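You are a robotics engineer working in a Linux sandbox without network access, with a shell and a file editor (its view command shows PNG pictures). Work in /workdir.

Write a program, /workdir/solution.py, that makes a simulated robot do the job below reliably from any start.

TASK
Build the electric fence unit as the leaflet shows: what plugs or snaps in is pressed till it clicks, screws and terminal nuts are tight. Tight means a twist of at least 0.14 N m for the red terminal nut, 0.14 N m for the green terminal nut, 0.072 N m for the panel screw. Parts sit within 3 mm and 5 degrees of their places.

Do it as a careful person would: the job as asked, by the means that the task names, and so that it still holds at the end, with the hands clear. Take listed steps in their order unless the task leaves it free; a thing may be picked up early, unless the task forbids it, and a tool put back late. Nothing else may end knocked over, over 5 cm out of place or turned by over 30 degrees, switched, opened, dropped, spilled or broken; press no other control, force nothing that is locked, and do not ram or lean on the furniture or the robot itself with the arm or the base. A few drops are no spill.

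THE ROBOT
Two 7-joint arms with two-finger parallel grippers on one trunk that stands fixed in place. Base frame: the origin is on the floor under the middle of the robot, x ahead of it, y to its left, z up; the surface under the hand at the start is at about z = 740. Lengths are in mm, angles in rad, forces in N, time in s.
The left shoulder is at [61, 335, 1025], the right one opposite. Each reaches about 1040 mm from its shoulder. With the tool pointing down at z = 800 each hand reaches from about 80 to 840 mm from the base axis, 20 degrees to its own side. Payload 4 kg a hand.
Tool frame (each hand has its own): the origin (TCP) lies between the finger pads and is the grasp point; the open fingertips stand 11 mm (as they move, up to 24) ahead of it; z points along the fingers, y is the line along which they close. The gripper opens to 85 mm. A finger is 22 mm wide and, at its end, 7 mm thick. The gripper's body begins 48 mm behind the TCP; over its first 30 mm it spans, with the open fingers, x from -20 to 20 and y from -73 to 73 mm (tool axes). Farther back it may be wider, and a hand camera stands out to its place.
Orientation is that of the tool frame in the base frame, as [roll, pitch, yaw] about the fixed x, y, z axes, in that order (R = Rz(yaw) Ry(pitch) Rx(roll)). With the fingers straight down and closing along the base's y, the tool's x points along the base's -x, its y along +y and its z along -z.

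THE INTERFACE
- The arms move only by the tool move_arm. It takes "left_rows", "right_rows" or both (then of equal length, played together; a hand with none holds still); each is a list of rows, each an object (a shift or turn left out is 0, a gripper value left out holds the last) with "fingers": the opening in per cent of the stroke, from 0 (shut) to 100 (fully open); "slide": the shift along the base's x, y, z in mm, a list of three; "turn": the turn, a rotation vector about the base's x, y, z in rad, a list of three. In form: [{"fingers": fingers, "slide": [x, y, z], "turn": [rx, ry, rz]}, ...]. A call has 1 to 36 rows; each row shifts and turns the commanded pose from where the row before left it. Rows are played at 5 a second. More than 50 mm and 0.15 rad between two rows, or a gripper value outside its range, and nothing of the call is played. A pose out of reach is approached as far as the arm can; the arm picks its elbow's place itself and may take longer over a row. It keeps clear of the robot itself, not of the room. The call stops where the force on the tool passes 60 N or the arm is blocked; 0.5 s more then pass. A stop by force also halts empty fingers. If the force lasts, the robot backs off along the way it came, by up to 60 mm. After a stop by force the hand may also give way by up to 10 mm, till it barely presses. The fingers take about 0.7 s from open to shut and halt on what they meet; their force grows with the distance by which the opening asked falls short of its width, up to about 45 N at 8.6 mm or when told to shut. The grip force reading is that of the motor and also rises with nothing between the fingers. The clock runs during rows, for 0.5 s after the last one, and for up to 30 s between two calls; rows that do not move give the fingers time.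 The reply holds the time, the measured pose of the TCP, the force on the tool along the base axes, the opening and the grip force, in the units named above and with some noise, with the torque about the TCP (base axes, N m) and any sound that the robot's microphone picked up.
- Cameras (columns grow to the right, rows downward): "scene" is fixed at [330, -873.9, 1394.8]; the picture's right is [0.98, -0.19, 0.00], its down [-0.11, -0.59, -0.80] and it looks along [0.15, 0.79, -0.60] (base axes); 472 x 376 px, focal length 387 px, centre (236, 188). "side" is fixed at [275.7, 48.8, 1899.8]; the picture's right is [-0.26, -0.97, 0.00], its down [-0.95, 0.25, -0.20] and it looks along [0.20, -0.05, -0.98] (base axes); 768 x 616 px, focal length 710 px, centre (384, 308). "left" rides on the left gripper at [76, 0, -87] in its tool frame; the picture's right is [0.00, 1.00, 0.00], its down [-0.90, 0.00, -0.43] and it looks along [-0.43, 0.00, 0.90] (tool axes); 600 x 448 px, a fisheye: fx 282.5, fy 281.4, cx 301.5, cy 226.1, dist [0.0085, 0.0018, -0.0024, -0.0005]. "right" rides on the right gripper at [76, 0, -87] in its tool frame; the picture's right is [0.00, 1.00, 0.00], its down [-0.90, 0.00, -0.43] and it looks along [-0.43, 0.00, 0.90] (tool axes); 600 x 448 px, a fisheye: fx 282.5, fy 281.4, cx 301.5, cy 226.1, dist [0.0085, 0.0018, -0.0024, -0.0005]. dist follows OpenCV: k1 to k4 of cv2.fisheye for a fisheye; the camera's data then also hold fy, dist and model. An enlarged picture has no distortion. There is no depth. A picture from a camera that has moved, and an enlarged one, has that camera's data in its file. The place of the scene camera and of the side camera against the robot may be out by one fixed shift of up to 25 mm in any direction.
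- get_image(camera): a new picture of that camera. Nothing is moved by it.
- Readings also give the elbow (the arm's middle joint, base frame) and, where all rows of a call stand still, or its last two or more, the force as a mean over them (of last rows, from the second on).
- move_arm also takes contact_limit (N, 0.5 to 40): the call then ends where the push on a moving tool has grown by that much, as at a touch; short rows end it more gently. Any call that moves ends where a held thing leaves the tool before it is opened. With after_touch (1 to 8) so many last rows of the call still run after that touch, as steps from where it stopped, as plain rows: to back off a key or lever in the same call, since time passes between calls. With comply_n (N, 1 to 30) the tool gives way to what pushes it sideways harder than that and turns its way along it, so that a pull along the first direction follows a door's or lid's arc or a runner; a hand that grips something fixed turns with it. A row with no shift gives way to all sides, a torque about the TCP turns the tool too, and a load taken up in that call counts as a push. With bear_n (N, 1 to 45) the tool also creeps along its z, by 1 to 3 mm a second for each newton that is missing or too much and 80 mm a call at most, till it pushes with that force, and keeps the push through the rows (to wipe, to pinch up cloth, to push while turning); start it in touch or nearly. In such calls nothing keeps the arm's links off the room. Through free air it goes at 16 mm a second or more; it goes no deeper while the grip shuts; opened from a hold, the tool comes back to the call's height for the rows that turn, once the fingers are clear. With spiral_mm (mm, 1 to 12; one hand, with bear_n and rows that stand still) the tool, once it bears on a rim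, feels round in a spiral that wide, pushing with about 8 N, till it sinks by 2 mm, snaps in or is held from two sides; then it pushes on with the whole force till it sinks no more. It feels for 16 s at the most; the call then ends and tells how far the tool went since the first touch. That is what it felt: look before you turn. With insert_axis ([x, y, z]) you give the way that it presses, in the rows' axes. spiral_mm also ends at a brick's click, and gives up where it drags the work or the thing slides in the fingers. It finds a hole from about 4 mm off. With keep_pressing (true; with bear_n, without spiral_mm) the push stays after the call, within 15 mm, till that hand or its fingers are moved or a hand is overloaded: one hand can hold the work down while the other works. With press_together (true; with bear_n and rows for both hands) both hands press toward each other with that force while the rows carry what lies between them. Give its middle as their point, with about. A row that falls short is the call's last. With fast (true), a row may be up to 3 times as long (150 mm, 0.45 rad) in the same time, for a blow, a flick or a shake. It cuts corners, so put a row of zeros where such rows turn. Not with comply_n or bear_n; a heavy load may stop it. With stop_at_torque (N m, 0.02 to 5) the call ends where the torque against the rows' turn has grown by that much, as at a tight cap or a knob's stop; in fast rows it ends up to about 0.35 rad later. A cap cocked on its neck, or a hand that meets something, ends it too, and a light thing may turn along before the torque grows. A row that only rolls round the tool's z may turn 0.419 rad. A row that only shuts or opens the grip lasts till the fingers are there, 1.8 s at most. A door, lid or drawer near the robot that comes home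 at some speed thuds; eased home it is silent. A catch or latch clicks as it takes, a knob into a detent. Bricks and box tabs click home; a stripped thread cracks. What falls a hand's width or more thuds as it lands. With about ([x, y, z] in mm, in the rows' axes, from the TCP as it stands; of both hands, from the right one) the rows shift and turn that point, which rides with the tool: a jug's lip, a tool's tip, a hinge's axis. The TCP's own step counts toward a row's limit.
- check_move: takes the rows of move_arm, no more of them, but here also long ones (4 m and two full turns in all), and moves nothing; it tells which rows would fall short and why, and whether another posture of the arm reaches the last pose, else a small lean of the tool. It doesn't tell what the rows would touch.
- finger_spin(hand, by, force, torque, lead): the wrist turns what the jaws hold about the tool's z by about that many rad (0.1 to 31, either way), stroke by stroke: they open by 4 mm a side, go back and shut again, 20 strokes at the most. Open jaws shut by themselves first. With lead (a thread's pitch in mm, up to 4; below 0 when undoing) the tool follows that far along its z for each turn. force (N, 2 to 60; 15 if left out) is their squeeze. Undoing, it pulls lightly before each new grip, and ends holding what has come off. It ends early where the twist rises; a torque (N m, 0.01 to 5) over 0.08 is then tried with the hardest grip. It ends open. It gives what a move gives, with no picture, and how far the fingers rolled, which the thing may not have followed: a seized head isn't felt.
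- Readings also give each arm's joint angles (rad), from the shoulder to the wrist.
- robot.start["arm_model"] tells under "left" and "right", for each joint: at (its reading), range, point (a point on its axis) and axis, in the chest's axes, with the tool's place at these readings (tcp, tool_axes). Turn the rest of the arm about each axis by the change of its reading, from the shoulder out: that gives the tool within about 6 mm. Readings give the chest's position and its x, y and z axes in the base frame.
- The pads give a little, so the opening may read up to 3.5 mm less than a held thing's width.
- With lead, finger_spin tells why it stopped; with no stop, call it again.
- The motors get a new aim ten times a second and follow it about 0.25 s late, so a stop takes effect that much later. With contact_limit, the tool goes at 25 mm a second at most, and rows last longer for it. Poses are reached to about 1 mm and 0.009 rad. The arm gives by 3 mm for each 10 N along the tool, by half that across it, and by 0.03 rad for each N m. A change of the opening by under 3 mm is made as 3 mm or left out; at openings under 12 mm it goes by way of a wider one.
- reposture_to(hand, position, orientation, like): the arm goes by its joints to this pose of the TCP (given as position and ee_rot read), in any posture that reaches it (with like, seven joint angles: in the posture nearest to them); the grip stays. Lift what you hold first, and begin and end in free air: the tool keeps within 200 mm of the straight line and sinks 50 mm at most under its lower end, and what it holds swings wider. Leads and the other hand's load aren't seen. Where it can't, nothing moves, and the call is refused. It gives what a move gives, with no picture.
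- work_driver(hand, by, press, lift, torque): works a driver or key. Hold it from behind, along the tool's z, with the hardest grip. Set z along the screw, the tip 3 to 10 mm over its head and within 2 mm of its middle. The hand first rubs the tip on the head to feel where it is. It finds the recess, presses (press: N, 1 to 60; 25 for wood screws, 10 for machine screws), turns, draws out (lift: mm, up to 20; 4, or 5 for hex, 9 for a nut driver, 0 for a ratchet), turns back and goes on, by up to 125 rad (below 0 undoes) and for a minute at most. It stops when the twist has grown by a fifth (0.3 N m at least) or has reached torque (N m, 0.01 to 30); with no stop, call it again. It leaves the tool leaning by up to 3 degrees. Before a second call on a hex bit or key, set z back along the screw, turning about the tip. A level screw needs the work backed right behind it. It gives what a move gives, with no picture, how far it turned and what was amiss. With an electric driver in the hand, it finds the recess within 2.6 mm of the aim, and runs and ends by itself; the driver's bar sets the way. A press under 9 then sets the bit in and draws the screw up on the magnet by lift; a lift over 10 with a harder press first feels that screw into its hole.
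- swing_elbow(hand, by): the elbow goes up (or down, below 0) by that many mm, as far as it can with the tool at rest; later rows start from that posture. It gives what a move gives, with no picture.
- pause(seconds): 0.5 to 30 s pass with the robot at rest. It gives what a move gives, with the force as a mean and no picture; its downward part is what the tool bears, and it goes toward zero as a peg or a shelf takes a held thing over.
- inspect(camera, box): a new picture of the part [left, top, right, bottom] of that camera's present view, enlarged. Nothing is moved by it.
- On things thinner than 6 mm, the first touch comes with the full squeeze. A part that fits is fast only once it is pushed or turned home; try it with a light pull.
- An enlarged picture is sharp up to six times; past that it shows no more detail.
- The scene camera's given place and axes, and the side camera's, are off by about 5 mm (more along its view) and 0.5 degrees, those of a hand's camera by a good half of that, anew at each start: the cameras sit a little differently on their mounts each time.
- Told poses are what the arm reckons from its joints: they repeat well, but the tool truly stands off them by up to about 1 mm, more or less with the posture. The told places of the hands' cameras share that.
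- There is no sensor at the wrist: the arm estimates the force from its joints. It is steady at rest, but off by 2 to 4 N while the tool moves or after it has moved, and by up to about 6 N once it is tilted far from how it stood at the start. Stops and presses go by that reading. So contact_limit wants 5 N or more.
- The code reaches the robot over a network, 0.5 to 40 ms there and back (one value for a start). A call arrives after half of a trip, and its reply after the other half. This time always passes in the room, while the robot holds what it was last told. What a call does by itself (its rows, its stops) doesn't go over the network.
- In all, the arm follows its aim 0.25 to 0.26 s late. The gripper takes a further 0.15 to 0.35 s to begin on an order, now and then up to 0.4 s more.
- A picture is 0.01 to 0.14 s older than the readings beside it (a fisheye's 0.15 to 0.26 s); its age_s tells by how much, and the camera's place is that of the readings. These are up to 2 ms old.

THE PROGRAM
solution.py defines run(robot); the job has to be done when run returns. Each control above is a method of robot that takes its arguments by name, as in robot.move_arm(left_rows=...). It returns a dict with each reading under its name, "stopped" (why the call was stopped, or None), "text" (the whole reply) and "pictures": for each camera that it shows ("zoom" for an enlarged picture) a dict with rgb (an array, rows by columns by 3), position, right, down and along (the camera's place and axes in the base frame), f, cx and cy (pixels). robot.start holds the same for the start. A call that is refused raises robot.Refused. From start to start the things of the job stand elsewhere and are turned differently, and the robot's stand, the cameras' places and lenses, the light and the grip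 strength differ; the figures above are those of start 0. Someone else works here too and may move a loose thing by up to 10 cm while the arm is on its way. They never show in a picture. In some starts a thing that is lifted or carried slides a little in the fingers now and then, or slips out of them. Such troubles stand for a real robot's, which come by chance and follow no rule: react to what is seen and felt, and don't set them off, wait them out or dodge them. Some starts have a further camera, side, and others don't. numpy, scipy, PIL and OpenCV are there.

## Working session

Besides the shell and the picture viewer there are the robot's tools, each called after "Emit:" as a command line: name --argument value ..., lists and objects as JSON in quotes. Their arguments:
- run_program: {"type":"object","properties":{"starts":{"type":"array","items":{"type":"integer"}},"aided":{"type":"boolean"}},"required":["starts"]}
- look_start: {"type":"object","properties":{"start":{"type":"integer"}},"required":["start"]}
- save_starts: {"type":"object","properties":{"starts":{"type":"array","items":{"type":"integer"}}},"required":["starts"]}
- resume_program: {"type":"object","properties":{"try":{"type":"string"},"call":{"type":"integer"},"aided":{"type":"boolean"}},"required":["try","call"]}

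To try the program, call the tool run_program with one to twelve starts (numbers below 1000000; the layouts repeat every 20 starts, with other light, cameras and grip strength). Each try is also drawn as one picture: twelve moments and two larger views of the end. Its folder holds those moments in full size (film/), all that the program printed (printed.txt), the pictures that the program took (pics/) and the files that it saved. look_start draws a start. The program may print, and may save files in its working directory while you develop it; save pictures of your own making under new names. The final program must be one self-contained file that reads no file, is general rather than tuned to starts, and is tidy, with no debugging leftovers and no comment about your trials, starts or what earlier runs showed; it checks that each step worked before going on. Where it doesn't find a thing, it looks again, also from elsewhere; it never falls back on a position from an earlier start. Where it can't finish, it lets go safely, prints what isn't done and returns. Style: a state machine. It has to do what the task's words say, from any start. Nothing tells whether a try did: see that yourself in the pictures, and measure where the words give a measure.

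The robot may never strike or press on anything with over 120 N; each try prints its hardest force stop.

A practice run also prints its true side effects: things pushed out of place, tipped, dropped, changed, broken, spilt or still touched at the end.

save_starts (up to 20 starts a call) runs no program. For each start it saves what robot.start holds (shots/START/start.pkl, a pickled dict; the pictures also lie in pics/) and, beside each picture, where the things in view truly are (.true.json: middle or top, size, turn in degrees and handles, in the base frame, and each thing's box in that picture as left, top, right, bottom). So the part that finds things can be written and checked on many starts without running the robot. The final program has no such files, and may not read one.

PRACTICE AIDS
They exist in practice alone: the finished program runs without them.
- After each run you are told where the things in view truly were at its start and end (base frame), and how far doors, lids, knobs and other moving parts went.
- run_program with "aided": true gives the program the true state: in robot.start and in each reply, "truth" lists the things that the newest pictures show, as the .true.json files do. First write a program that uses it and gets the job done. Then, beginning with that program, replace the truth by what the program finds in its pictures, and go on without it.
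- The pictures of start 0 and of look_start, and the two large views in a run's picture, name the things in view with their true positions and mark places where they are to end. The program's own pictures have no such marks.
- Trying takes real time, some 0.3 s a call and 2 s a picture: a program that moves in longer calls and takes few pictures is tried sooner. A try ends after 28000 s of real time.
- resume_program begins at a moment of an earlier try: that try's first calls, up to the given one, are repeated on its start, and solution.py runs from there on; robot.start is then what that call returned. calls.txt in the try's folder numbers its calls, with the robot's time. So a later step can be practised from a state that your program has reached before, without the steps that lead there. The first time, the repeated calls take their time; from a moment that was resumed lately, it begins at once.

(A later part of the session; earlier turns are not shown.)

```bash
cd /workdir && cat src/s40_arm.py
```

```text
# ----------------------------------------------------------------------------
# The arms
# ----------------------------------------------------------------------------

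POINTING_DOWN = pose(turn=(0, math.pi, 0))
WRIST_LENGTH = 309.5
UPPER_ARM, FOREARM = 420.6, 315.0
REACH = (262.0, 724.0)
STROKE = 85.0
CAMERA_PITCH = 0.445
NOMINAL_MOUNT = np.array([[0, -math.cos(CAMERA_PITCH), -math.sin(CAMERA_PITCH), 76.0],
                          [1, 0, 0, 0],
                          [0, -math.sin(CAMERA_PITCH), math.cos(CAMERA_PITCH), -87.5],
                          [0, 0, 0, 1]])
CLEAR_VIEW = (158, 4, 442, 288)


class Setback(Exception):
    """Something did not go as it should; the message says what."""


def tool_pose(position, yaw=0.0, lean=(0, 0, 0)):
    """The tool pointing down, turned by yaw (0: camera towards the robot), then leant."""
    return pose(position, lean) @ pose(turn=(0, 0, yaw)) @ POINTING_DOWN


def yaw_and_lean(T):
    """Inverse of tool_pose for the tool's orientation."""
    axis = np.array([T[1, 2], -T[0, 2], 0])
    lean = unit(axis) * math.atan2(np.linalg.norm(axis), -T[2, 2])
    return yaw_of(pose(turn=-lean) @ T @ POINTING_DOWN), lean


class Hand:
    """One arm with its gripper and camera: its last readings, and moves to absolute poses."""

    def __init__(self, robot, name):
        self.robot, self.name = robot, name
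        self.side = 1 if name == "left" else -1
        self.shoulder = np.array(robot.start["chest position"]) + robot.start["arm_model"][name]["point"][1]
        self.fisheye = Lens(robot.get_image(camera=name)["pictures"][name])
        self.mount = NOMINAL_MOUNT
        self.table_rgb = TABLE_RGB
        self.clicks = 0
        self.read(robot.start)

    def read(self, reply):
        self.reply = reply
        self.pose = pose(reply[self.name + "_position"], Rotation.from_euler("xyz", reply[self.name + "_ee_rot"]).as_rotvec())
        self.force = np.array(reply[self.name + "_force"], float)
        self.opening = float(reply[self.name + "_grip_width"])
        self.elbow = np.array(reply[self.name + "_elbow"], float)
        forearm = self.position - WRIST_LENGTH * self.pose[:3, 2] - self.elbow
        wound = math.atan2(forearm[1], forearm[0]) + self.side * (math.pi - reply[self.name + "_joint angles"][6])
        self.yaw = wound + wrap(yaw_and_lean(self.pose)[0] - wound)
        self.clicks += any(word in str(reply.get("heard")) for word in ("snap", "click"))
        #D trace(self, reply)
        return reply

    @property
    def position(self):
        return self.pose[:3, 3].copy()

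    def stretch(self, T):
        """Distance from the shoulder to the wrist when the tool is at T."""
        return float(np.linalg.norm(T[:3, 3] - WRIST_LENGTH * T[:3, 2] - self.shoulder))

    def bearing(self, position):
        return math.atan2(position[1] - self.shoulder[1], position[0] - self.shoulder[0])

    def twist(self, T):
        """How far the last joint is from the middle of its range when the tool is at T."""
        return wrap(yaw_and_lean(T)[0] - self.bearing(T[:3, 3] - WRIST_LENGTH * T[:3, 2]) - math.pi)

    def winding(self, T):
        """T's yaw, counted so that the wrist stays within its range."""
        return self.bearing(T[:3, 3] - WRIST_LENGTH * T[:3, 2]) + self.side * math.pi + self.twist(T)

    def can_take(self, T):
        """Whether the arm, with its elbow up, can hold the tool at T."""
        wrist = T[:3, 3] - WRIST_LENGTH * T[:3, 2] - self.shoulder
        length = np.linalg.norm(wrist)
        if not REACH[0] - 1 < length < REACH[1] + 1:
            return False
        slope = math.asin(wrist[2] / length) - math.acos((FOREARM ** 2 + length ** 2 - UPPER_ARM ** 2) / (2 * FOREARM * length))
        forearm = math.cos(slope) * unit(wrist * (1, 1, 0)) + math.sin(slope) * UP
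        return forearm @ T[:3, 2] > math.cos(1.9) and abs(self.twist(T)) < 2.85

    def within_reach(self, T, pivot=None, reach=REACH):
        """T, leant about a pivot (or its TCP) as far as it takes to bring the wrist within reach."""
        limit = np.clip(self.stretch(T), *reach)
        way = np.sign(self.stretch(T) - limit)
        if way == 0:
            return T
        pivot = T[:3, 3] if pivot is None else pivot
        axis = way * np.cross(unit((pivot - self.shoulder) * (1, 1, 0)), UP)
        low, high = 0.0, 1.0
        for _ in range(11):
            middle = (low + high) / 2
            beyond = way * (self.stretch(turned_about(T, pivot, middle * axis)) - limit) > 0
            low, high = (middle, high) if beyond else (low, middle)
        return turned_about(T, pivot, high * axis)

    def path(self, start, goal, start_yaw=None, goal_yaw=None, step=45.0):
        """Poses along a straight line, with the yaw and the lean changing evenly; the shortest turn by default."""
        (yaw0, lean0), (yaw1, lean1) = yaw_and_lean(start), yaw_and_lean(goal)
        yaw0, yaw1 = (yaw0, yaw0 + wrap(yaw1 - yaw0)) if start_yaw is None else (start_yaw, goal_yaw)
        shift = goal[:3, 3] - start[:3, 3]
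        stretches = (*REACH, self.stretch(start), self.stretch(goal))
        reach = (min(stretches) - 0.5, max(stretches) + 0.5)
        count = max(1, math.ceil(max(np.linalg.norm(shift) / step, abs(yaw1 - yaw0) / 0.135, np.linalg.norm(lean1 - lean0) / 0.135)))
        while True:
            poses = [self.within_reach(tool_pose(start[:3, 3] + s * shift, yaw0 + s * (yaw1 - yaw0), lean0 + s * (lean1 - lean0)),
                                       reach=reach) for s in np.arange(1, count + 1) / count]
            if max(np.linalg.norm(turn_between(a, b)) for a, b in zip([start] + poses, poses)) < 0.147:
                return poses
            count += 1 + count // 6

    def rows(self, poses):
        chain = [self.pose, *poses]
        return [{"slide": (b - a)[:3, 3].tolist(), "turn": turn_between(a, b).tolist()} for a, b in zip(chain, chain[1:])]

    def can_follow(self, poses):
        some = poses[::-1][::len(poses) // 36 + 1][::-1]
        return "fall short" not in self.robot.check_move(**{self.name + "_rows": self.rows(some)})["text"]

    def play(self, poses, opening=None, rest=0, **options):
        """Plays one row for each pose, then `rest` still rows. True where nothing cut them short."""
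        rows = self.rows(poses) + [{"slide": [0, 0, 0]} for _ in range(rest)]
        if opening is not None:
            rows[0]["fingers"] = float(np.clip(100 * opening / STROKE, 0, 100))
        for first in range(0, len(rows), 36):
            reply = self.read(self.robot.move_arm(**{self.name + "_rows": rows[first:first + 36]}, **options))
            if reply["stopped"] or "out of reach" in reply["text"]:
                return False
        return True

    def go(self, poses, opening=None, **options):
        """Plays poses that must all be reached."""
        if not self.play(poses, opening, **options):
            raise Setback(f"the {self.name} hand was stopped: {self.reply['stopped'] or 'out of reach'}")

    def column(self, T, start, end, step):
        """Poses straight over T, from one height of the TCP (left out) to another."""
        heights = np.linspace(start, end, math.ceil(abs(end - start) / step) + 1)[1:]
        reach = (min(REACH[0], self.stretch(T)) - 3, max(REACH[1], self.stretch(T)) + 3)
        return [self.within_reach(shifted(T, (z - T[2, 3]) * UP), reach=reach) for z in heights]

    def rise(self, by, step=20.0):
        self.go(self.column(self.pose, self.position[2], self.position[2] + by, step))

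    def descend(self, goal, slow=0.0, limit=9.0):
        """Goes straight down to a pose, gently over the last `slow` mm. False where it touches something first."""
        top = self.position[2]
        near = min(goal[2, 3] + slow, top)
        poses = self.column(goal, top, near, 5.0) + self.column(goal, near, goal[2, 3], 1.5)
        return top < goal[2, 3] + 0.5 or self.play(poses, contact_limit=limit)

    def fly(self, goal, relief, opening=None, load=None):
        """Goes to a pose, or as near over it as is clear of the things on the table; first up, if need be.
        `load` are points of what the hand holds, in the tool's frame."""
        widths = {round(self.opening), round(self.opening if opening is None else opening)}
        points = np.vstack([gripper_points(width)[0][::2] for width in widths] + ([] if load is None else [load]))

        def raised(T, level):
            return self.within_reach(shifted(T, max(level - T[2, 3], 0) * UP))

        def across(start, level, step):
            end = raised(goal, level)
            return self.path(start, end, self.yaw, self.winding(end), step)

        level = min(self.position[2], goal[2, 3])
        while level < TABLE + 400:
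            start = raised(self.pose, level)
            lack = 10 + max(relief.over(carry(T, points), 12) for T in [start, *across(start, level, 15)])
            if lack <= 0:
                break
            level += max(lack, 5)
        if level > self.position[2] + 1:
            self.rise(level - self.position[2], 30)
        self.go(across(self.pose, level, 45 if load is None else 30), opening, rest=2)

    def press(self, force, **options):
        """Pushes straight down with this force."""
        self.play([], rest=6, bear_n=force, insert_axis=[0, 0, -1], **options)

    def spin(self, **options):
        return self.read(self.robot.finger_spin(hand=self.name, **options))

    def raise_elbow(self):
        self.read(self.robot.swing_elbow(hand=self.name, by=300))

    def trim(self, goal):
        """Brings the tool exactly over a pose nearby. The arm leaves out tiny steps, so it goes by a detour."""
        goal = self.within_reach(shifted(goal, max(self.position[2] - goal[2, 3], 0) * UP), reach=(REACH[0] - 3, REACH[1] + 3))
        for _ in range(3):
            miss, turn = goal[:3, 3] - self.position, np.linalg.norm(turn_between(self.pose, goal))
            if np.linalg.norm(miss[:2]) < 0.4 and abs(miss[2]) < 1.0 and turn < 0.25 * DEG:
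                return
            detour = turned_about(goal, goal[:3, 3], UP * (1.2 * DEG if turn > 0.15 * DEG else 0))
            self.go(self.path(self.pose, shifted(detour, (0, 1.5, 3)), step=15) + [goal], rest=2)

    def grip(self, opening):
        self.play([], opening, rest=1)
        return self.opening

    def look(self, points=None, blockers=(), box=None):
        """A picture; enlarged to a box, or to just hold `points`, if given. The arm must be at rest."""
        if points is not None:
            uv = self.fisheye.project(carry(inverse(self.pose @ self.mount), points))
            low, high = (np.clip(bound, 40, self.fisheye.size - 40) for bound in (uv.min(0), uv.max(0)))
            half = np.maximum((high - low) / 2, 40)
            box = (*np.maximum((low + high) / 2 - half, 0), *np.minimum((low + high) / 2 + half, self.fisheye.size))
        if box is None:
            picture = self.robot.get_image(camera=self.name)["pictures"][self.name]
        else:
            picture = self.robot.inspect(camera=self.name, box=[int(v) for v in box])["pictures"]["zoom"]
        axes = np.stack([picture["right"], picture["down"], picture["along"]], 1)
        tool = pose(self.position, Rotation.from_matrix(axes @ NOMINAL_MOUNT[:3, :3].T).as_rotvec())
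        table_rgb = table_colour(np.asarray(picture["rgb"]))
        self.table_rgb = self.table_rgb if table_rgb is None else table_rgb
        fingers = (gripper_model(round(self.opening), False), tool)
        return View(picture, tool @ self.mount, [*blockers, fingers], self.table_rgb, tool)

    def look_at(self, model, T, border, blockers=()):
        """An enlarged picture of a model at a pose, with a border round it."""
        corners = itertools.product(*zip(model.low - (border, border, 0), model.high + (border, border, 0)))
        return self.look(carry(T, list(corners)), blockers)

    def viewpoint(self, target, distance, twist=0.0, lean=(0, 0, 0), aside=0.16):
        """The tool's pose from which the camera has `target` in the middle of its clear view."""
        T = tool_pose((0, 0, 0), self.bearing(target) + math.pi + twist, lean)
        sight = carry(T, NOMINAL_MOUNT[:3, 3] + distance * unit((-aside, 0, 1)))
        return self.within_reach(shifted(T, target - sight), np.asarray(target, float), (REACH[0] + 20, REACH[1] - 10))
```

```bash
cd /workdir && cat src/s50_find.py
```

```text
# ----------------------------------------------------------------------------
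# Finding things in pictures
# ----------------------------------------------------------------------------

def render(view, model, T, samples=22):
    """A grid of pixel places round a model, and the solid that each one shows (-1 for none)."""
    uv = view.project(carry(T, model.corners))
    step = (uv.max(0) - uv.min(0)).max() / samples
    grid = np.stack(np.meshgrid(*(np.arange(a - 3.5 * step, b + 4 * step, step) for a, b in zip(uv.min(0), uv.max(0)))), -1)
    back = inverse(T)
    depth, solid = model.cast(carry(back, view.eye), view.ray(grid.reshape(-1, 2)) @ back[:3, :3].T)
    return grid, np.where(np.isfinite(depth), solid, -1).reshape(grid.shape[:2])


def agreement(view, model, grid, solid):
    """0 to 1: how far a rendered model has its colours in the picture, with bare ground round it."""
    matches, weights = [], []
    colours = np.array([s.colour for s in model.solids] + ["any"])[solid]
    for colour in set(colours.ravel()) - {"any"}:
        matches.append(view.has_colour(colour, grid[colours == colour]).mean())
        weights.append(math.sqrt((colours == colour).sum()))
    inside = (solid >= 0).astype(np.uint8)
    ring = grid[cv2.dilate(inside, np.ones((7, 7))) > cv2.dilate(inside, np.ones((3, 3)))]
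    alike = np.any([view.has_colour(colour, ring) for colour in set(colours.ravel()) - {"any"}], 0)
    apart = np.where(view.has_colour("ground", ring), 1, 0.5 * ~alike).mean()
    return np.average(matches, weights=weights) * (0.2 + 0.8 * apart) if matches else 0.0


def clear_views(views, model, T, most=3):
    """The views that show the model best: unhidden, near and from above."""
    corners = carry(T, model.corners[::max(len(model.corners) // 24, 1)])
    centre = carry(T, model.middle)
    rated = [(view.open_to(corners).mean(), view) for view in views]
    best = max([share for share, _ in rated] + [0.5])
    shown = [view for share, view in rated if share >= best - 0.15]
    return sorted(shown, key=lambda view: view.mm_per_pixel(centre) / unit(view.eye - centre)[2])[:most]


def examine(views, kind, T, slack=4.0):
    """Fits a part that lies about at T. Gives its pose and a score from 0 to 1."""
    views = clear_views(views, kind.model, T)
    if not views:
        return T, 0.0
    spin = 0.2 if len(kind.yaws(T, 1)) > 1 else 0
    tilt = 0.004 if lean_of(T) < 0.03 or len(views) < 2 else 0.02
    T = search_pose(views, kind.model, T, (slack, slack, 0, spin))
    T, share = fit_pose(views, kind.model, T, (3, 3, 0.7, tilt, tilt, spin), 1.0)
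    colour = np.mean([agreement(view, kind.model, *render(view, kind.model, T)) for view in views])
    return T, colour * math.sqrt(share)


def blobs(view, mask):
    """The middle and the pixels of each separate patch of a mask that lies wholly in the view."""
    mask = cv2.morphologyEx(mask.astype(np.uint8), cv2.MORPH_OPEN, np.ones((3, 3)))
    mask = cv2.morphologyEx(mask, cv2.MORPH_CLOSE, np.ones((3, 3)))
    count, labels, stats, middles = cv2.connectedComponentsWithStats(mask)
    for k in range(1, count):
        x, y, width, height, area = stats[k]
        if area >= 20 and view.lens.shows(np.array([(x, y), (x + width, y + height)]), 1).all():
            yield middles[k], np.argwhere(labels[y:y + height, x:x + width] == k)[:, ::-1] + (x, y)


def leads(view, kinds):
    """(kind, middle) for the patches that have about a kind's size and colours: of what is not ground,
    of what is neither ground nor white, and of what has the kind's own colours."""
    things = [*blobs(view, ~view.mask("ground")), *blobs(view, ~view.mask("ground", "white"))]
    for kind in kinds:
        small, medium, large = np.sort(kind.size)
        coloured = view.mask(*kind.colours)
        for middle, pixels in [*things, *blobs(view, coloured)]:
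            area = len(pixels) * view.mm_per_pixel(view.on_level(middle, TABLE + 15)) ** 2
            if 0.3 * small * medium < area < 2.4 * medium * large and coloured[view.index(pixels)].mean() > 0.5:
                yield kind, middle


def guess_poses(view, kind, middle, rest):
    """(score, pose) for each turn of a part that rests in a given way, as it would explain a blob; the best first."""
    guesses = []
    for yaw in kind.yaws(rest, math.pi / 8):
        T = flat_pose(0, 0, 0, yaw) @ rest
        centre = carry(T, kind.model.middle)
        T = shifted(T, view.on_level(middle, centre[2]) - centre)
        grid, solid = render(view, kind.model, T, 14)
        off = middle - grid[solid >= 0].mean(0)
        guesses.append((agreement(view, kind.model, grid + off, solid),
                        shifted(T, view.on_level(middle + off, centre[2]) - view.on_level(middle, centre[2]))))
    return sorted(guesses, key=lambda guess: -guess[0])


def settle(views, kind, T):
    """Tries all the ways in which a part that is about at T may rest. Gives the pose that accounts for
    the most edges, and its score."""
    grid, solid = render(views[0], kind.model, T)
    best = (0.0, T, 0.0)
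    for rest in kind.rests:
        for _, guess in guess_poses(views[0], kind, grid[solid >= 0].mean(0), rest)[:4]:
            found, score = examine(views, kind, guess, 6.0)
            edges = sum(Outline(view, kind.model, found).expected for view in views)
            hovering = abs(carry(found, kind.model.corners)[:, 2].min() - carry(rest, kind.model.corners)[:, 2].min())
            worth = score * edges ** 0.25 * math.exp(-max(hovering - 1.5, 0) / 5)
            #D note('    rest', round(lean_of(rest) / DEG), 'score', round(score, 2), 'edges', edges, 'z', round(hovering, 1), 'worth', round(worth, 2))
            best = max(best, (worth, found, score), key=lambda fit: fit[0])
    return best[1:]


def sightings(views, kinds, fallen):
    """(score, kind, pose) for all that looks like one of the kinds, standing, or also fallen over."""
    found, tried = [], []
    steepest_first = sorted(((view, *lead) for view in views for lead in leads(view, kinds)), key=lambda lead: lead[0].ray(lead[2])[2])
    for view, kind, middle in steepest_first:
        place = view.on_level(middle, TABLE + 15)
        earlier = [(seen, at, score) for other, seen, at, score in tried if other is kind and np.linalg.norm(at - place) < 20]
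        if len(earlier) >= 5 or any(score > 0.65 or (seen is view and np.linalg.norm(at - place) < 1.5) for seen, at, score in earlier):
            continue
        score, T = max((guess_poses(view, kind, middle, rest)[0] for rest in kind.rests[:None if fallen else 1]),
                       key=lambda guess: guess[0])
        if score > 0.4:
            T, score = examine(views, kind, T)
            found.append((score, kind, T))
        tried.append((kind, view, place, score))
    return found


def white_rectangles(views, size, z, most=4):
    """Poses, on the table, of the places that look like a white rectangle of this size at height z."""
    cell = 4.0
    points = np.stack(np.meshgrid(np.arange(100, 1100, cell), np.arange(-800, 800, cell), [z], indexing="ij"), -1)[:, :, 0]
    white, seen = np.zeros((2, *points.shape[:2]), np.float32)
    for view in views:
        shown = view.open_to(points.reshape(-1, 3)).reshape(seen.shape)
        white[shown] += view.has_colour("metal", view.project(points[shown])) - 0.5
        seen += shown
    white /= np.maximum(seen, 1)
    a, b = np.meshgrid(*[np.arange(-45, 46) * cell] * 2, indexing="ij")
    yaws = np.arange(0, math.pi, math.pi / 24)
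    response = []
    for yaw in yaws:
        out = np.maximum(np.abs(a * math.cos(yaw) + b * math.sin(yaw)) - size[0] / 2,
                         np.abs(b * math.cos(yaw) - a * math.sin(yaw)) - size[1] / 2)
        inner, outer = out < 0, (out >= 0) & (out < 24)
        response.append(cv2.filter2D(white, -1, inner / inner.sum() - outer / outer.sum()))
    response = np.array(response)
    for _ in range(most):
        k, i, j = np.unravel_index(response.argmax(), response.shape)
        yield flat_pose(*points[i, j, :2], TABLE, yaws[k])
        response[:, max(i - 15, 0):i + 15, max(j - 15, 0):j + 15] = -1


def find_white_box(views, model, size, z):
    """The pose of the housing or the panel, and the share of its edges that shows there."""
    best = (None, 0.0)
    for guess in white_rectangles(views, size, TABLE + z):
        for T in (guess, guess @ flat_pose(0, 0, 0, math.pi)):
            chosen = clear_views(views, model, T)
            if chosen:
                T = search_pose(chosen, model, T, (20, 20, 0, 0.15))
                best = max(best, fit_pose(chosen, model, T, (4, 4, 4, 0.01, 0.01, 0.02), 3.0), key=lambda fit: fit[1])
    return best


def calibrate(views, housing):
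    """The housing's pose and the camera's mount that make one hand's views of the housing agree,
    and by how many mm the views still differ."""
    rim, mount = pose((0, 0, RIM)), NOMINAL_MOUNT
    for span in ((14, 14, 12, 0.05), (3, 3, 3, 0.01)):
        seen = []
        for view in views:
            view.camera = view.tool @ mount
            T = search_pose([view], HOUSING.model, housing, span)
            T, _ = fit_pose([view], HOUSING.model, T, (5, 5, 5, 0.02, 0.02, 0.02))
            seen.append(inverse(view.camera) @ T @ rim)

        def unpack(x):
            return flat_pose(x[0], x[1], TABLE + x[2], x[3]), NOMINAL_MOUNT @ pose(x[4:7], x[7:])

        def misses(x):
            T, mount = unpack(x)
            found = [view.tool @ mount @ one for view, one in zip(views, seen)]
            apart = [np.r_[(F - T @ rim)[:3, 3] / 0.4, turn_between(T, F) / 0.002] for F in found]
            return np.r_[np.ravel(apart), x[2] / 0.5, x[4:] / (2, 2, 4, 0.004, 0.004, 0.004)]

        fit = least_squares(misses, np.r_[housing[:2, 3], 0, yaw_of(housing), np.zeros(6)], loss="soft_l1", f_scale=2)
        housing, mount = unpack(fit.x)
    return housing, mount, 0.4 * np.abs(fit.fun[:-7].reshape(-1, 6)[:, :3]).max()


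def blade_evidence(view, T):
    """How much better a relay's blade fits a view's edges at pose T than a quarter turn from it."""
    view = view.behind([(RELAY_BODY, T)])
    totals = []
    for turn in (0, math.pi / 2):
        outline = Outline(view, RELAY_BLADE, T @ flat_pose(0, 0, 0, turn), 2.0, 0.5)
        places = outline.uv[:, None] + np.linspace(-0.4, 0.4, 5)[:, None] / outline.scale * outline.normals[:, None]
        contrast = view.contrast(places, outline.normals[:, None], 1.0).max(1)
        totals.append((contrast / (contrast + 10) - 0.3).sum() * 2 * outline.scale)
    return totals[0] - totals[1]


def fit_in_hand(view, kind, T):
    """The pose of a held part that is thought to be at T, and the share of its edges that shows there. Between
    the pads it can slide and swivel. One camera tells little of how far off a small part is, so that is weighed
    against where it was gripped, and where its weight would have drawn it."""
    model, pads = kind.model, view.tool[:3, [2, 0, 1]]
    fits = [fit_pose([view], model, search_pose([view], model, T, span, pads), (2, 2, 1, 0.02, 0.015, swivel), axes=pads)
            for span, swivel in (((1.5, 3, 1.5, 0), 0.02), ((10, 7, 0, 0.2), 0.05))]
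    found, share = fits[int(fits[1][1] > fits[0][1] + 0.07)]
    middle = carry(found, model.middle)
    blur = 0.2 * np.linalg.norm(middle - view.eye) / np.sort(kind.size)[1]
    farther = np.linspace(-8, 8, 161)[:, None] * unit(middle - view.eye)
    slide = middle + farther - carry(T, model.middle)
    aside, down = np.linalg.norm(slide[:, :2], axis=1), slide[:, 2]
    doubt = ((farther ** 2).sum(1) / blur ** 2 + np.minimum((aside / 0.9) ** 2, 7 + (aside / 4) ** 2)
             + np.minimum((down / 0.6) ** 2, 5 + (down / 5) ** 2))
    #D note('  in hand', slide[doubt.argmin()], 'raw', round(slide[80, 2], 1), turn_between(T, found) / DEG, round(fits[0][1], 2), round(fits[1][1], 2))
    return shifted(found, farther[doubt.argmin()]), share
```

```bash
cd /workdir && cat dev/tfind.py dev/tplan.py dev/survey_only.py dev/dbg.py dev/build.py; ls runs | tail -15
```

```text
from dv import *
from tstock import survey_of
import time
MM=pickle.load(open('/workdir/dev/mounts.pk','rb'))
def survey(s):
    """views, wide views, housing"""
    run=[r for r in glob.glob(f'/workdir/runs/02[45]_start{s}') if len(glob.glob(r+'/v*_survey_*'))>=36]
    if run: return survey_of(os.path.basename(run[0]))
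    vs=[ldvw(f) for f in sorted(glob.glob(f'/workdir/runs/02[01]_start{s}/s_*.vw'))]
    for v in vs: v.camera=v.tool@MM[s][v.handname][1]
    return [v for v in vs if v.lens.dist is None],[v for v in vs if v.lens.dist is not None],MM[s]['right'][0]
def regain(vs,level):
    g=level/np.mean([v.image.table_rgb[1]*255 for v in vs]); rng=np.random.default_rng(0)
    for v in vs:
        rgb=np.clip(v.rgb*g+rng.normal(0,2 if g<1 else 0,v.rgb.shape),0,255).astype(np.uint8); t=table_colour(rgb); v.image=Image(rgb,v.image.table_rgb*g if t is None else t)
if __name__=='__main__':
  level=float(os.environ.get('LEVEL',0)); notes=[]; debug(lambda *a:notes.append(a))
  for s in map(int,sys.argv[1:]):
    vs,ws,H=survey(s); t=time.time(); notes.clear()
    if level: regain(vs+ws,level)
    b=Bench(); b.housing=H; b.take_stock(vs,ws,[st.kind for st in STEPS])
    old=pickle.load(open(f'/workdir/dev/found{s}.pk','rb'))[1] if os.path.exists(f'/workdir/dev/found{s}.pk') else []
    diff=[p.kind.name for p in b.loose if not any(n==p.kind.name and np.linalg.norm(T[:3,3]-p.pose[:3,3])<3 for n,T in old)]
    print(s,len(vs),len(ws),len(b.loose),round(time.time()-t,1),'s missing',[k.name for k in {st.kind for st in STEPS} if sum(p.kind is k for p in b.loose)<sum(st.kind is k for st in STEPS)],'diff',diff,
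          'low',[(a[1],float(a[-1])) for a in notes if a[0]=='stock' and a[-1]<0.6],'unk',int((b.unknown>TABLE).sum()),flush=True)
    if not level: pickle.dump((H,[(p.kind.name,p.pose) for p in b.loose],b.rack,b.table,b.unknown),open(f'/workdir/dev/found{s}.pk','wb'))
from dv import *
import time
K=KINDS
def fake(name):
    h=Hand.__new__(Hand); h.name=name; h.side=1 if name=='left' else -1; h.shoulder=np.array([61,335*h.side,1025.]); h.mount=NOMINAL_MOUNT; return h
hands=[fake('right'),fake('left')]
def load(s):
    H,loose,rack,table,unk=pickle.load(open(f'/workdir/dev/found{s}.pk','rb'))
    b=Bench(); b.housing=H; b.loose=[Part(K[n],T,True) for n,T in loose]; b.rack=rack; b.table=table; b.unknown=unk; return b
def lean(T): return round(np.linalg.norm(yaw_and_lean(T)[1])/DEG)
def chain(b,part,st):
    out=[]
    for _ in range(4):
        for tier,(c,th) in enumerate(((1,False),(.6,False),(.6,True),(0,True))):
            pl=Planner(hands,b,part,c,th); p=next(pl.plans(st,lambda p:0),None)
            if p: break
        if p is None: return out+[f'NONE({len(pl.takes)},{len(pl.seat_holds(st))})'],99
        out.append('*'*tier+f'{p.hand.name[0]}{p.cost:.0f}:{lean(p.start@p.grasp.tool)}/{lean(p.goal@p.grasp.tool)}'+('' if p.step.parent else f'>{lean_of(p.goal)/DEG:.0f}'))
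        if p.step.parent: return out,p.cost+10*(len(out)>1)
        part.pose=p.goal
    return out+['LOOP'],99
def plan_all(b,fall=None,rng=None):
    out=[]
    for st in STEPS:
        t=time.time(); parent=b.pose_of(st.parent)
        part=min((p for p in b.loose if p.kind is st.kind),key=lambda p:np.linalg.norm(p.pose[:3,3]-carry(parent,st.seat[:3,3])))
        if fall is None:
            c,cost=chain(b,part,st)
            if cost>8 or '*' in c[0]: out.append(f'{st.kind.name[:5]}:'+','.join(c))
        elif st.kind.name in fall:
            spots=[s for s,r in b.free_spots(b.relief(part),st.kind.size.max()/2+15) if np.linalg.norm(s-part.middle[:2])<100]
            for rest in st.kind.rests[1:]:
                t=time.time(); T=flat_pose(0,0,0,rng.uniform(0,6.28))@rest; part.pose=shifted(T,(*spots[rng.integers(len(spots))],0)-carry(T,st.kind.model.middle)*(1,1,0))
                c,cost=chain(b,part,st); print(f'   {st.kind.name} tilt {lean_of(rest)/DEG:.0f}',*c,f'[{time.time()-t:.0f}s]',flush=True)
        if st.snaps:
            top=carry(parent@st.seat,st.kind.model.high[2]*UP)
            if not pushing_poses(hands,b.relief(part),top): out.append('nopush:'+st.kind.name)
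        b.loose.remove(part); b.fitted.append((st.kind,b.seat_of(st.parent)@st.seat))
    print(' '.join(out),flush=True)
if __name__=='__main__':
  fall=sys.argv[1].split(',') if not sys.argv[1].isdigit() else None
  for s in map(int,sys.argv[1+bool(fall):]):
    b=load(s); print(s,b.housing[:2,3].round(),end=' '); plan_all(b,fall and [n for n in K if any(f in n for f in fall)],np.random.default_rng(s))
def upto(b,n):
    for st in STEPS[:n]:
        seat=carry(b.pose_of(st.parent),st.seat[:3,3])
        b.loose.remove(min((p for p in b.loose if p.kind is st.kind),key=lambda p:np.linalg.norm(p.pose[:3,3]-seat))); b.fitted.append((st.kind,b.seat_of(st.parent)@st.seat))
def picture(b,part=None,out='/workdir/pics/m.png',c=None,half=150):
    import PIL.Image
    r=b.relief(); h=np.clip((r.widened[0]/10-TABLE)*4,0,255).astype(np.uint8); im=np.dstack([h,h,h]); u=(b.unknown>TABLE).repeat(CELL,0).repeat(CELL,1); im[u,2]=0; im[u,0]=np.maximum(im[u,0],100)
    if part is not None:
        i,j=(part.middle[:2]-MAP_CORNER).astype(int); cv2.circle(im,(j,i),18,(0,255,0)); im=im[i-half:i+half,j-half:j+half]
    return im[::-1,::-1]
def why(b,part,r,n=5,grasps=None):
    rows=[]; kind=part.kind
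    for g in grasps or top_grasps(kind):
        for turn in kind.turns:
            tool=part.pose@turn@g.tool; ok=[h.name[0] for h in hands if h.can_take(tool) and h.can_take(shifted(tool,20*UP))]
            if not ok or abs(tool[2,1])>0.1: continue
            p,k=gripper_points(g.width+OPEN_TO_TAKE); w=carry(tool,p)-np.where(k,1,.4)[:,None]*UP
            r.over(w,1); i,j=np.round(w[:,:2]-MAP_CORNER).astype(int).T; e=r.widened[1][i,j]/10-w[:,2]
            rows.append((e.max(),f'w{g.width} lean{yaw_and_lean(tool)[1]/DEG} yaw{yaw_and_lean(tool)[0]/DEG:.0f} {ok} hit{e.max():.1f} tool{p[e.argmax()]} at{w[e.argmax()]-(*part.middle[:2],TABLE)}'))
    for x in sorted(rows)[:n]: print('   ',x[1])
Job.choose = lambda self: None
Job.choose.__name__ = 'choose'
import pickle, time as _time, traceback, base64, zlib
np.set_printoptions(precision=2, suppress=True, linewidth=200)
_D = dict(t=0.0, n=0, t0=_time.time())
def _log(*a):
    with open('log.txt', 'a') as f: print(*a, file=f)
def _state(job):
    b = job.bench
    return dict(housing=b.housing, fitted=[(k.name, T) for k, T in b.fitted], loose=[(p.kind.name, p.pose, p.sure) for p in b.loose], rack=b.rack,
                table=b.table, unknown=b.unknown, todo=len(job.todo), hand=job.hand.name, t=_D['t'], hands={h.name: (h.mount, h.table_rgb, h.shoulder) for h in job.hands})
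def note(*a, job=None):
    _log(f"{_D['t']:.0f}", *a, *([f'[real {_time.time()-_D["t0"]:.0f} cpu {_time.process_time():.0f} MB {__import__("resource").getrusage(0).ru_maxrss//1024}]'] if job and a[1] == 'choose' else []))
    if job is not None and a[1] == 'choose':
        open(f"state_{_D['t']:06.1f}_{len(STEPS)-len(job.todo):02d}.z", 'wb').write(zlib.compress(pickle.dumps(_state(job))))
def trace(h, r):
    _D['t'] = r.get('time', _D['t'])
    extra = {k: v for k, v in r.items() if v is not None and not k.startswith(('left_', 'right_', 'chest', 'arm_')) and k not in ('text', 'pictures', 'time') and 'joints allow' not in k}
    _log(f"      ~{_D['t']:.1f}", h.name[0], h.position.round(1), 'F', h.force, 'w', h.opening, 'tw', round(h.twist(h.pose), 1), 'q7', r[h.name + '_joint angles'][6], extra or '')
def keep(job, name, views, items):
    for v in views if job.todo else ():
        _D['n'] += 1
        f = f"v{_D['n']:03d}_{name}_{job.todo[0].kind.name.replace(' ', '')}"
        pickle.dump(dict(jpg=cv2.imencode('.jpg', v.image.rgb, [1, 96])[1], lens=vars(v.lens), tool=v.tool, camera=v.camera, table_rgb=v.image.table_rgb, opening=job.hand.opening,
                         items=[(_name(m), T) for m, T in items or []], blockers=[(_name(m), T) for m, T in v.blockers], held=job.held), open(f + '.vw', 'wb'))
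def _kinds(): return {k.name: k for k in globals().values() if isinstance(k, Kind)}
def _name(m):
    for k in _kinds().values():
        if k.model is m: return k.name
    return 'rack' if m is RACK else 'empty' if m is EMPTY_HOUSING else 'fingers'
RESUME = None
import os
if 'FAST' in globals():
    def tighten(self):
        self.progress.fast = True; return self.verify
    Job.tighten = tighten
    MOST_SETBACKS = 5
    _stop = Job.stop
    def stop(self):
        if len(self.todo) > 1 and self.todo[0].kind not in (PANEL, BOARD) and self.held is None and self.bench.housing is not None:
            note('SKIPPED', self.todo.pop(0).kind.name); self.progress = Progress()
            return self.choose
        return _stop(self)
    Job.stop = stop
def run(robot):
    try:
        if RESUME is None: return Job(robot).run()
        st = pickle.loads(zlib.decompress(base64.b64decode(RESUME))); K = _kinds()
        class R:
            def __init__(s): s.start = dict(robot.start); s.start.setdefault('arm_model', {n: {'point': [None, v[2] - np.array(robot.start['chest position'])]} for n, v in st['hands'].items()})
            def __getattr__(s, k): return getattr(robot, k)
        job = Job(R()); b = job.bench
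        b.housing, b.rack, b.table, b.unknown = st['housing'], st['rack'], st['table'], st['unknown']
        b.fitted = [(K[n], T) for n, T in st['fitted']]
        for n, T, known in st['loose']: b.loose.append(Part(K[n], T, known))
        for h in job.hands:
            h.mount, h.table_rgb, _ = st['hands'][h.name]
            if h.name == st['hand']: job.hand = h
        job.todo = job.todo[len(STEPS) - st['todo']:][:RESUME_STEPS]; job.relief = b.relief(); job.state = job.choose; job.run()
    except Exception:
        _log(traceback.format_exc()); raise
"""build.py [-d] [-r STATEFILE NSTEPS] [tails]: -d enables the '#D ' lines and adds dev/dbg.py"""
import sys,glob,re,base64,os
args=sys.argv[1:]; dbg='-d' in args; args=[a for a in args if a!='-d']; tail=''
if '-r' in args:
    i=args.index('-r'); f=glob.glob(args[i+1])[0]; n=int(args[i+2]); del args[i:i+3]; dbg=True
    tail=f"\nRESUME = {base64.b64encode(open(f,'rb').read())!r}\nRESUME_STEPS = {n}\n"
    t=float(os.path.basename(f).split('_')[1]); calls=[l.split() for l in open(os.path.dirname(f)+'/calls.txt')]
    print('resume at call',[c[0] for c in calls if c[-1] in('move_arm','swing_elbow') and float(c[1])<=t+0.06][-1])
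mods=sorted(glob.glob('/workdir/src/s*.py'))
src='\n\n'.join(open(f).read().strip('\n')+'\n' for f in mods)
src=re.sub(r'(?m)^( *)#D ',r'\1',src) if dbg else re.sub(r'(?m)^ *#D .*\n','',src)
if '-f' in args: args.remove('-f'); src+='\nFAST = 1\n'
for t in (['dbg'] if dbg else [])+args: src+='\n\n'+open(f'/workdir/dev/{t}.py').read()
src+=tail
open('/workdir/solution.py','w').write(src); compile(src,'solution.py','exec'); print(len(src.splitlines()),'lines')
024_start20
024_start23
024_start30
025_start31
025_start32
025_start33
025_start34
025_start35
025_start36
025_start37
025_start38
025_start39
025_start41
025_start42
025_start44
```

```bash
cd /workdir && python3 dev/build.py -d survey_only
```

```text
2132 lines
```

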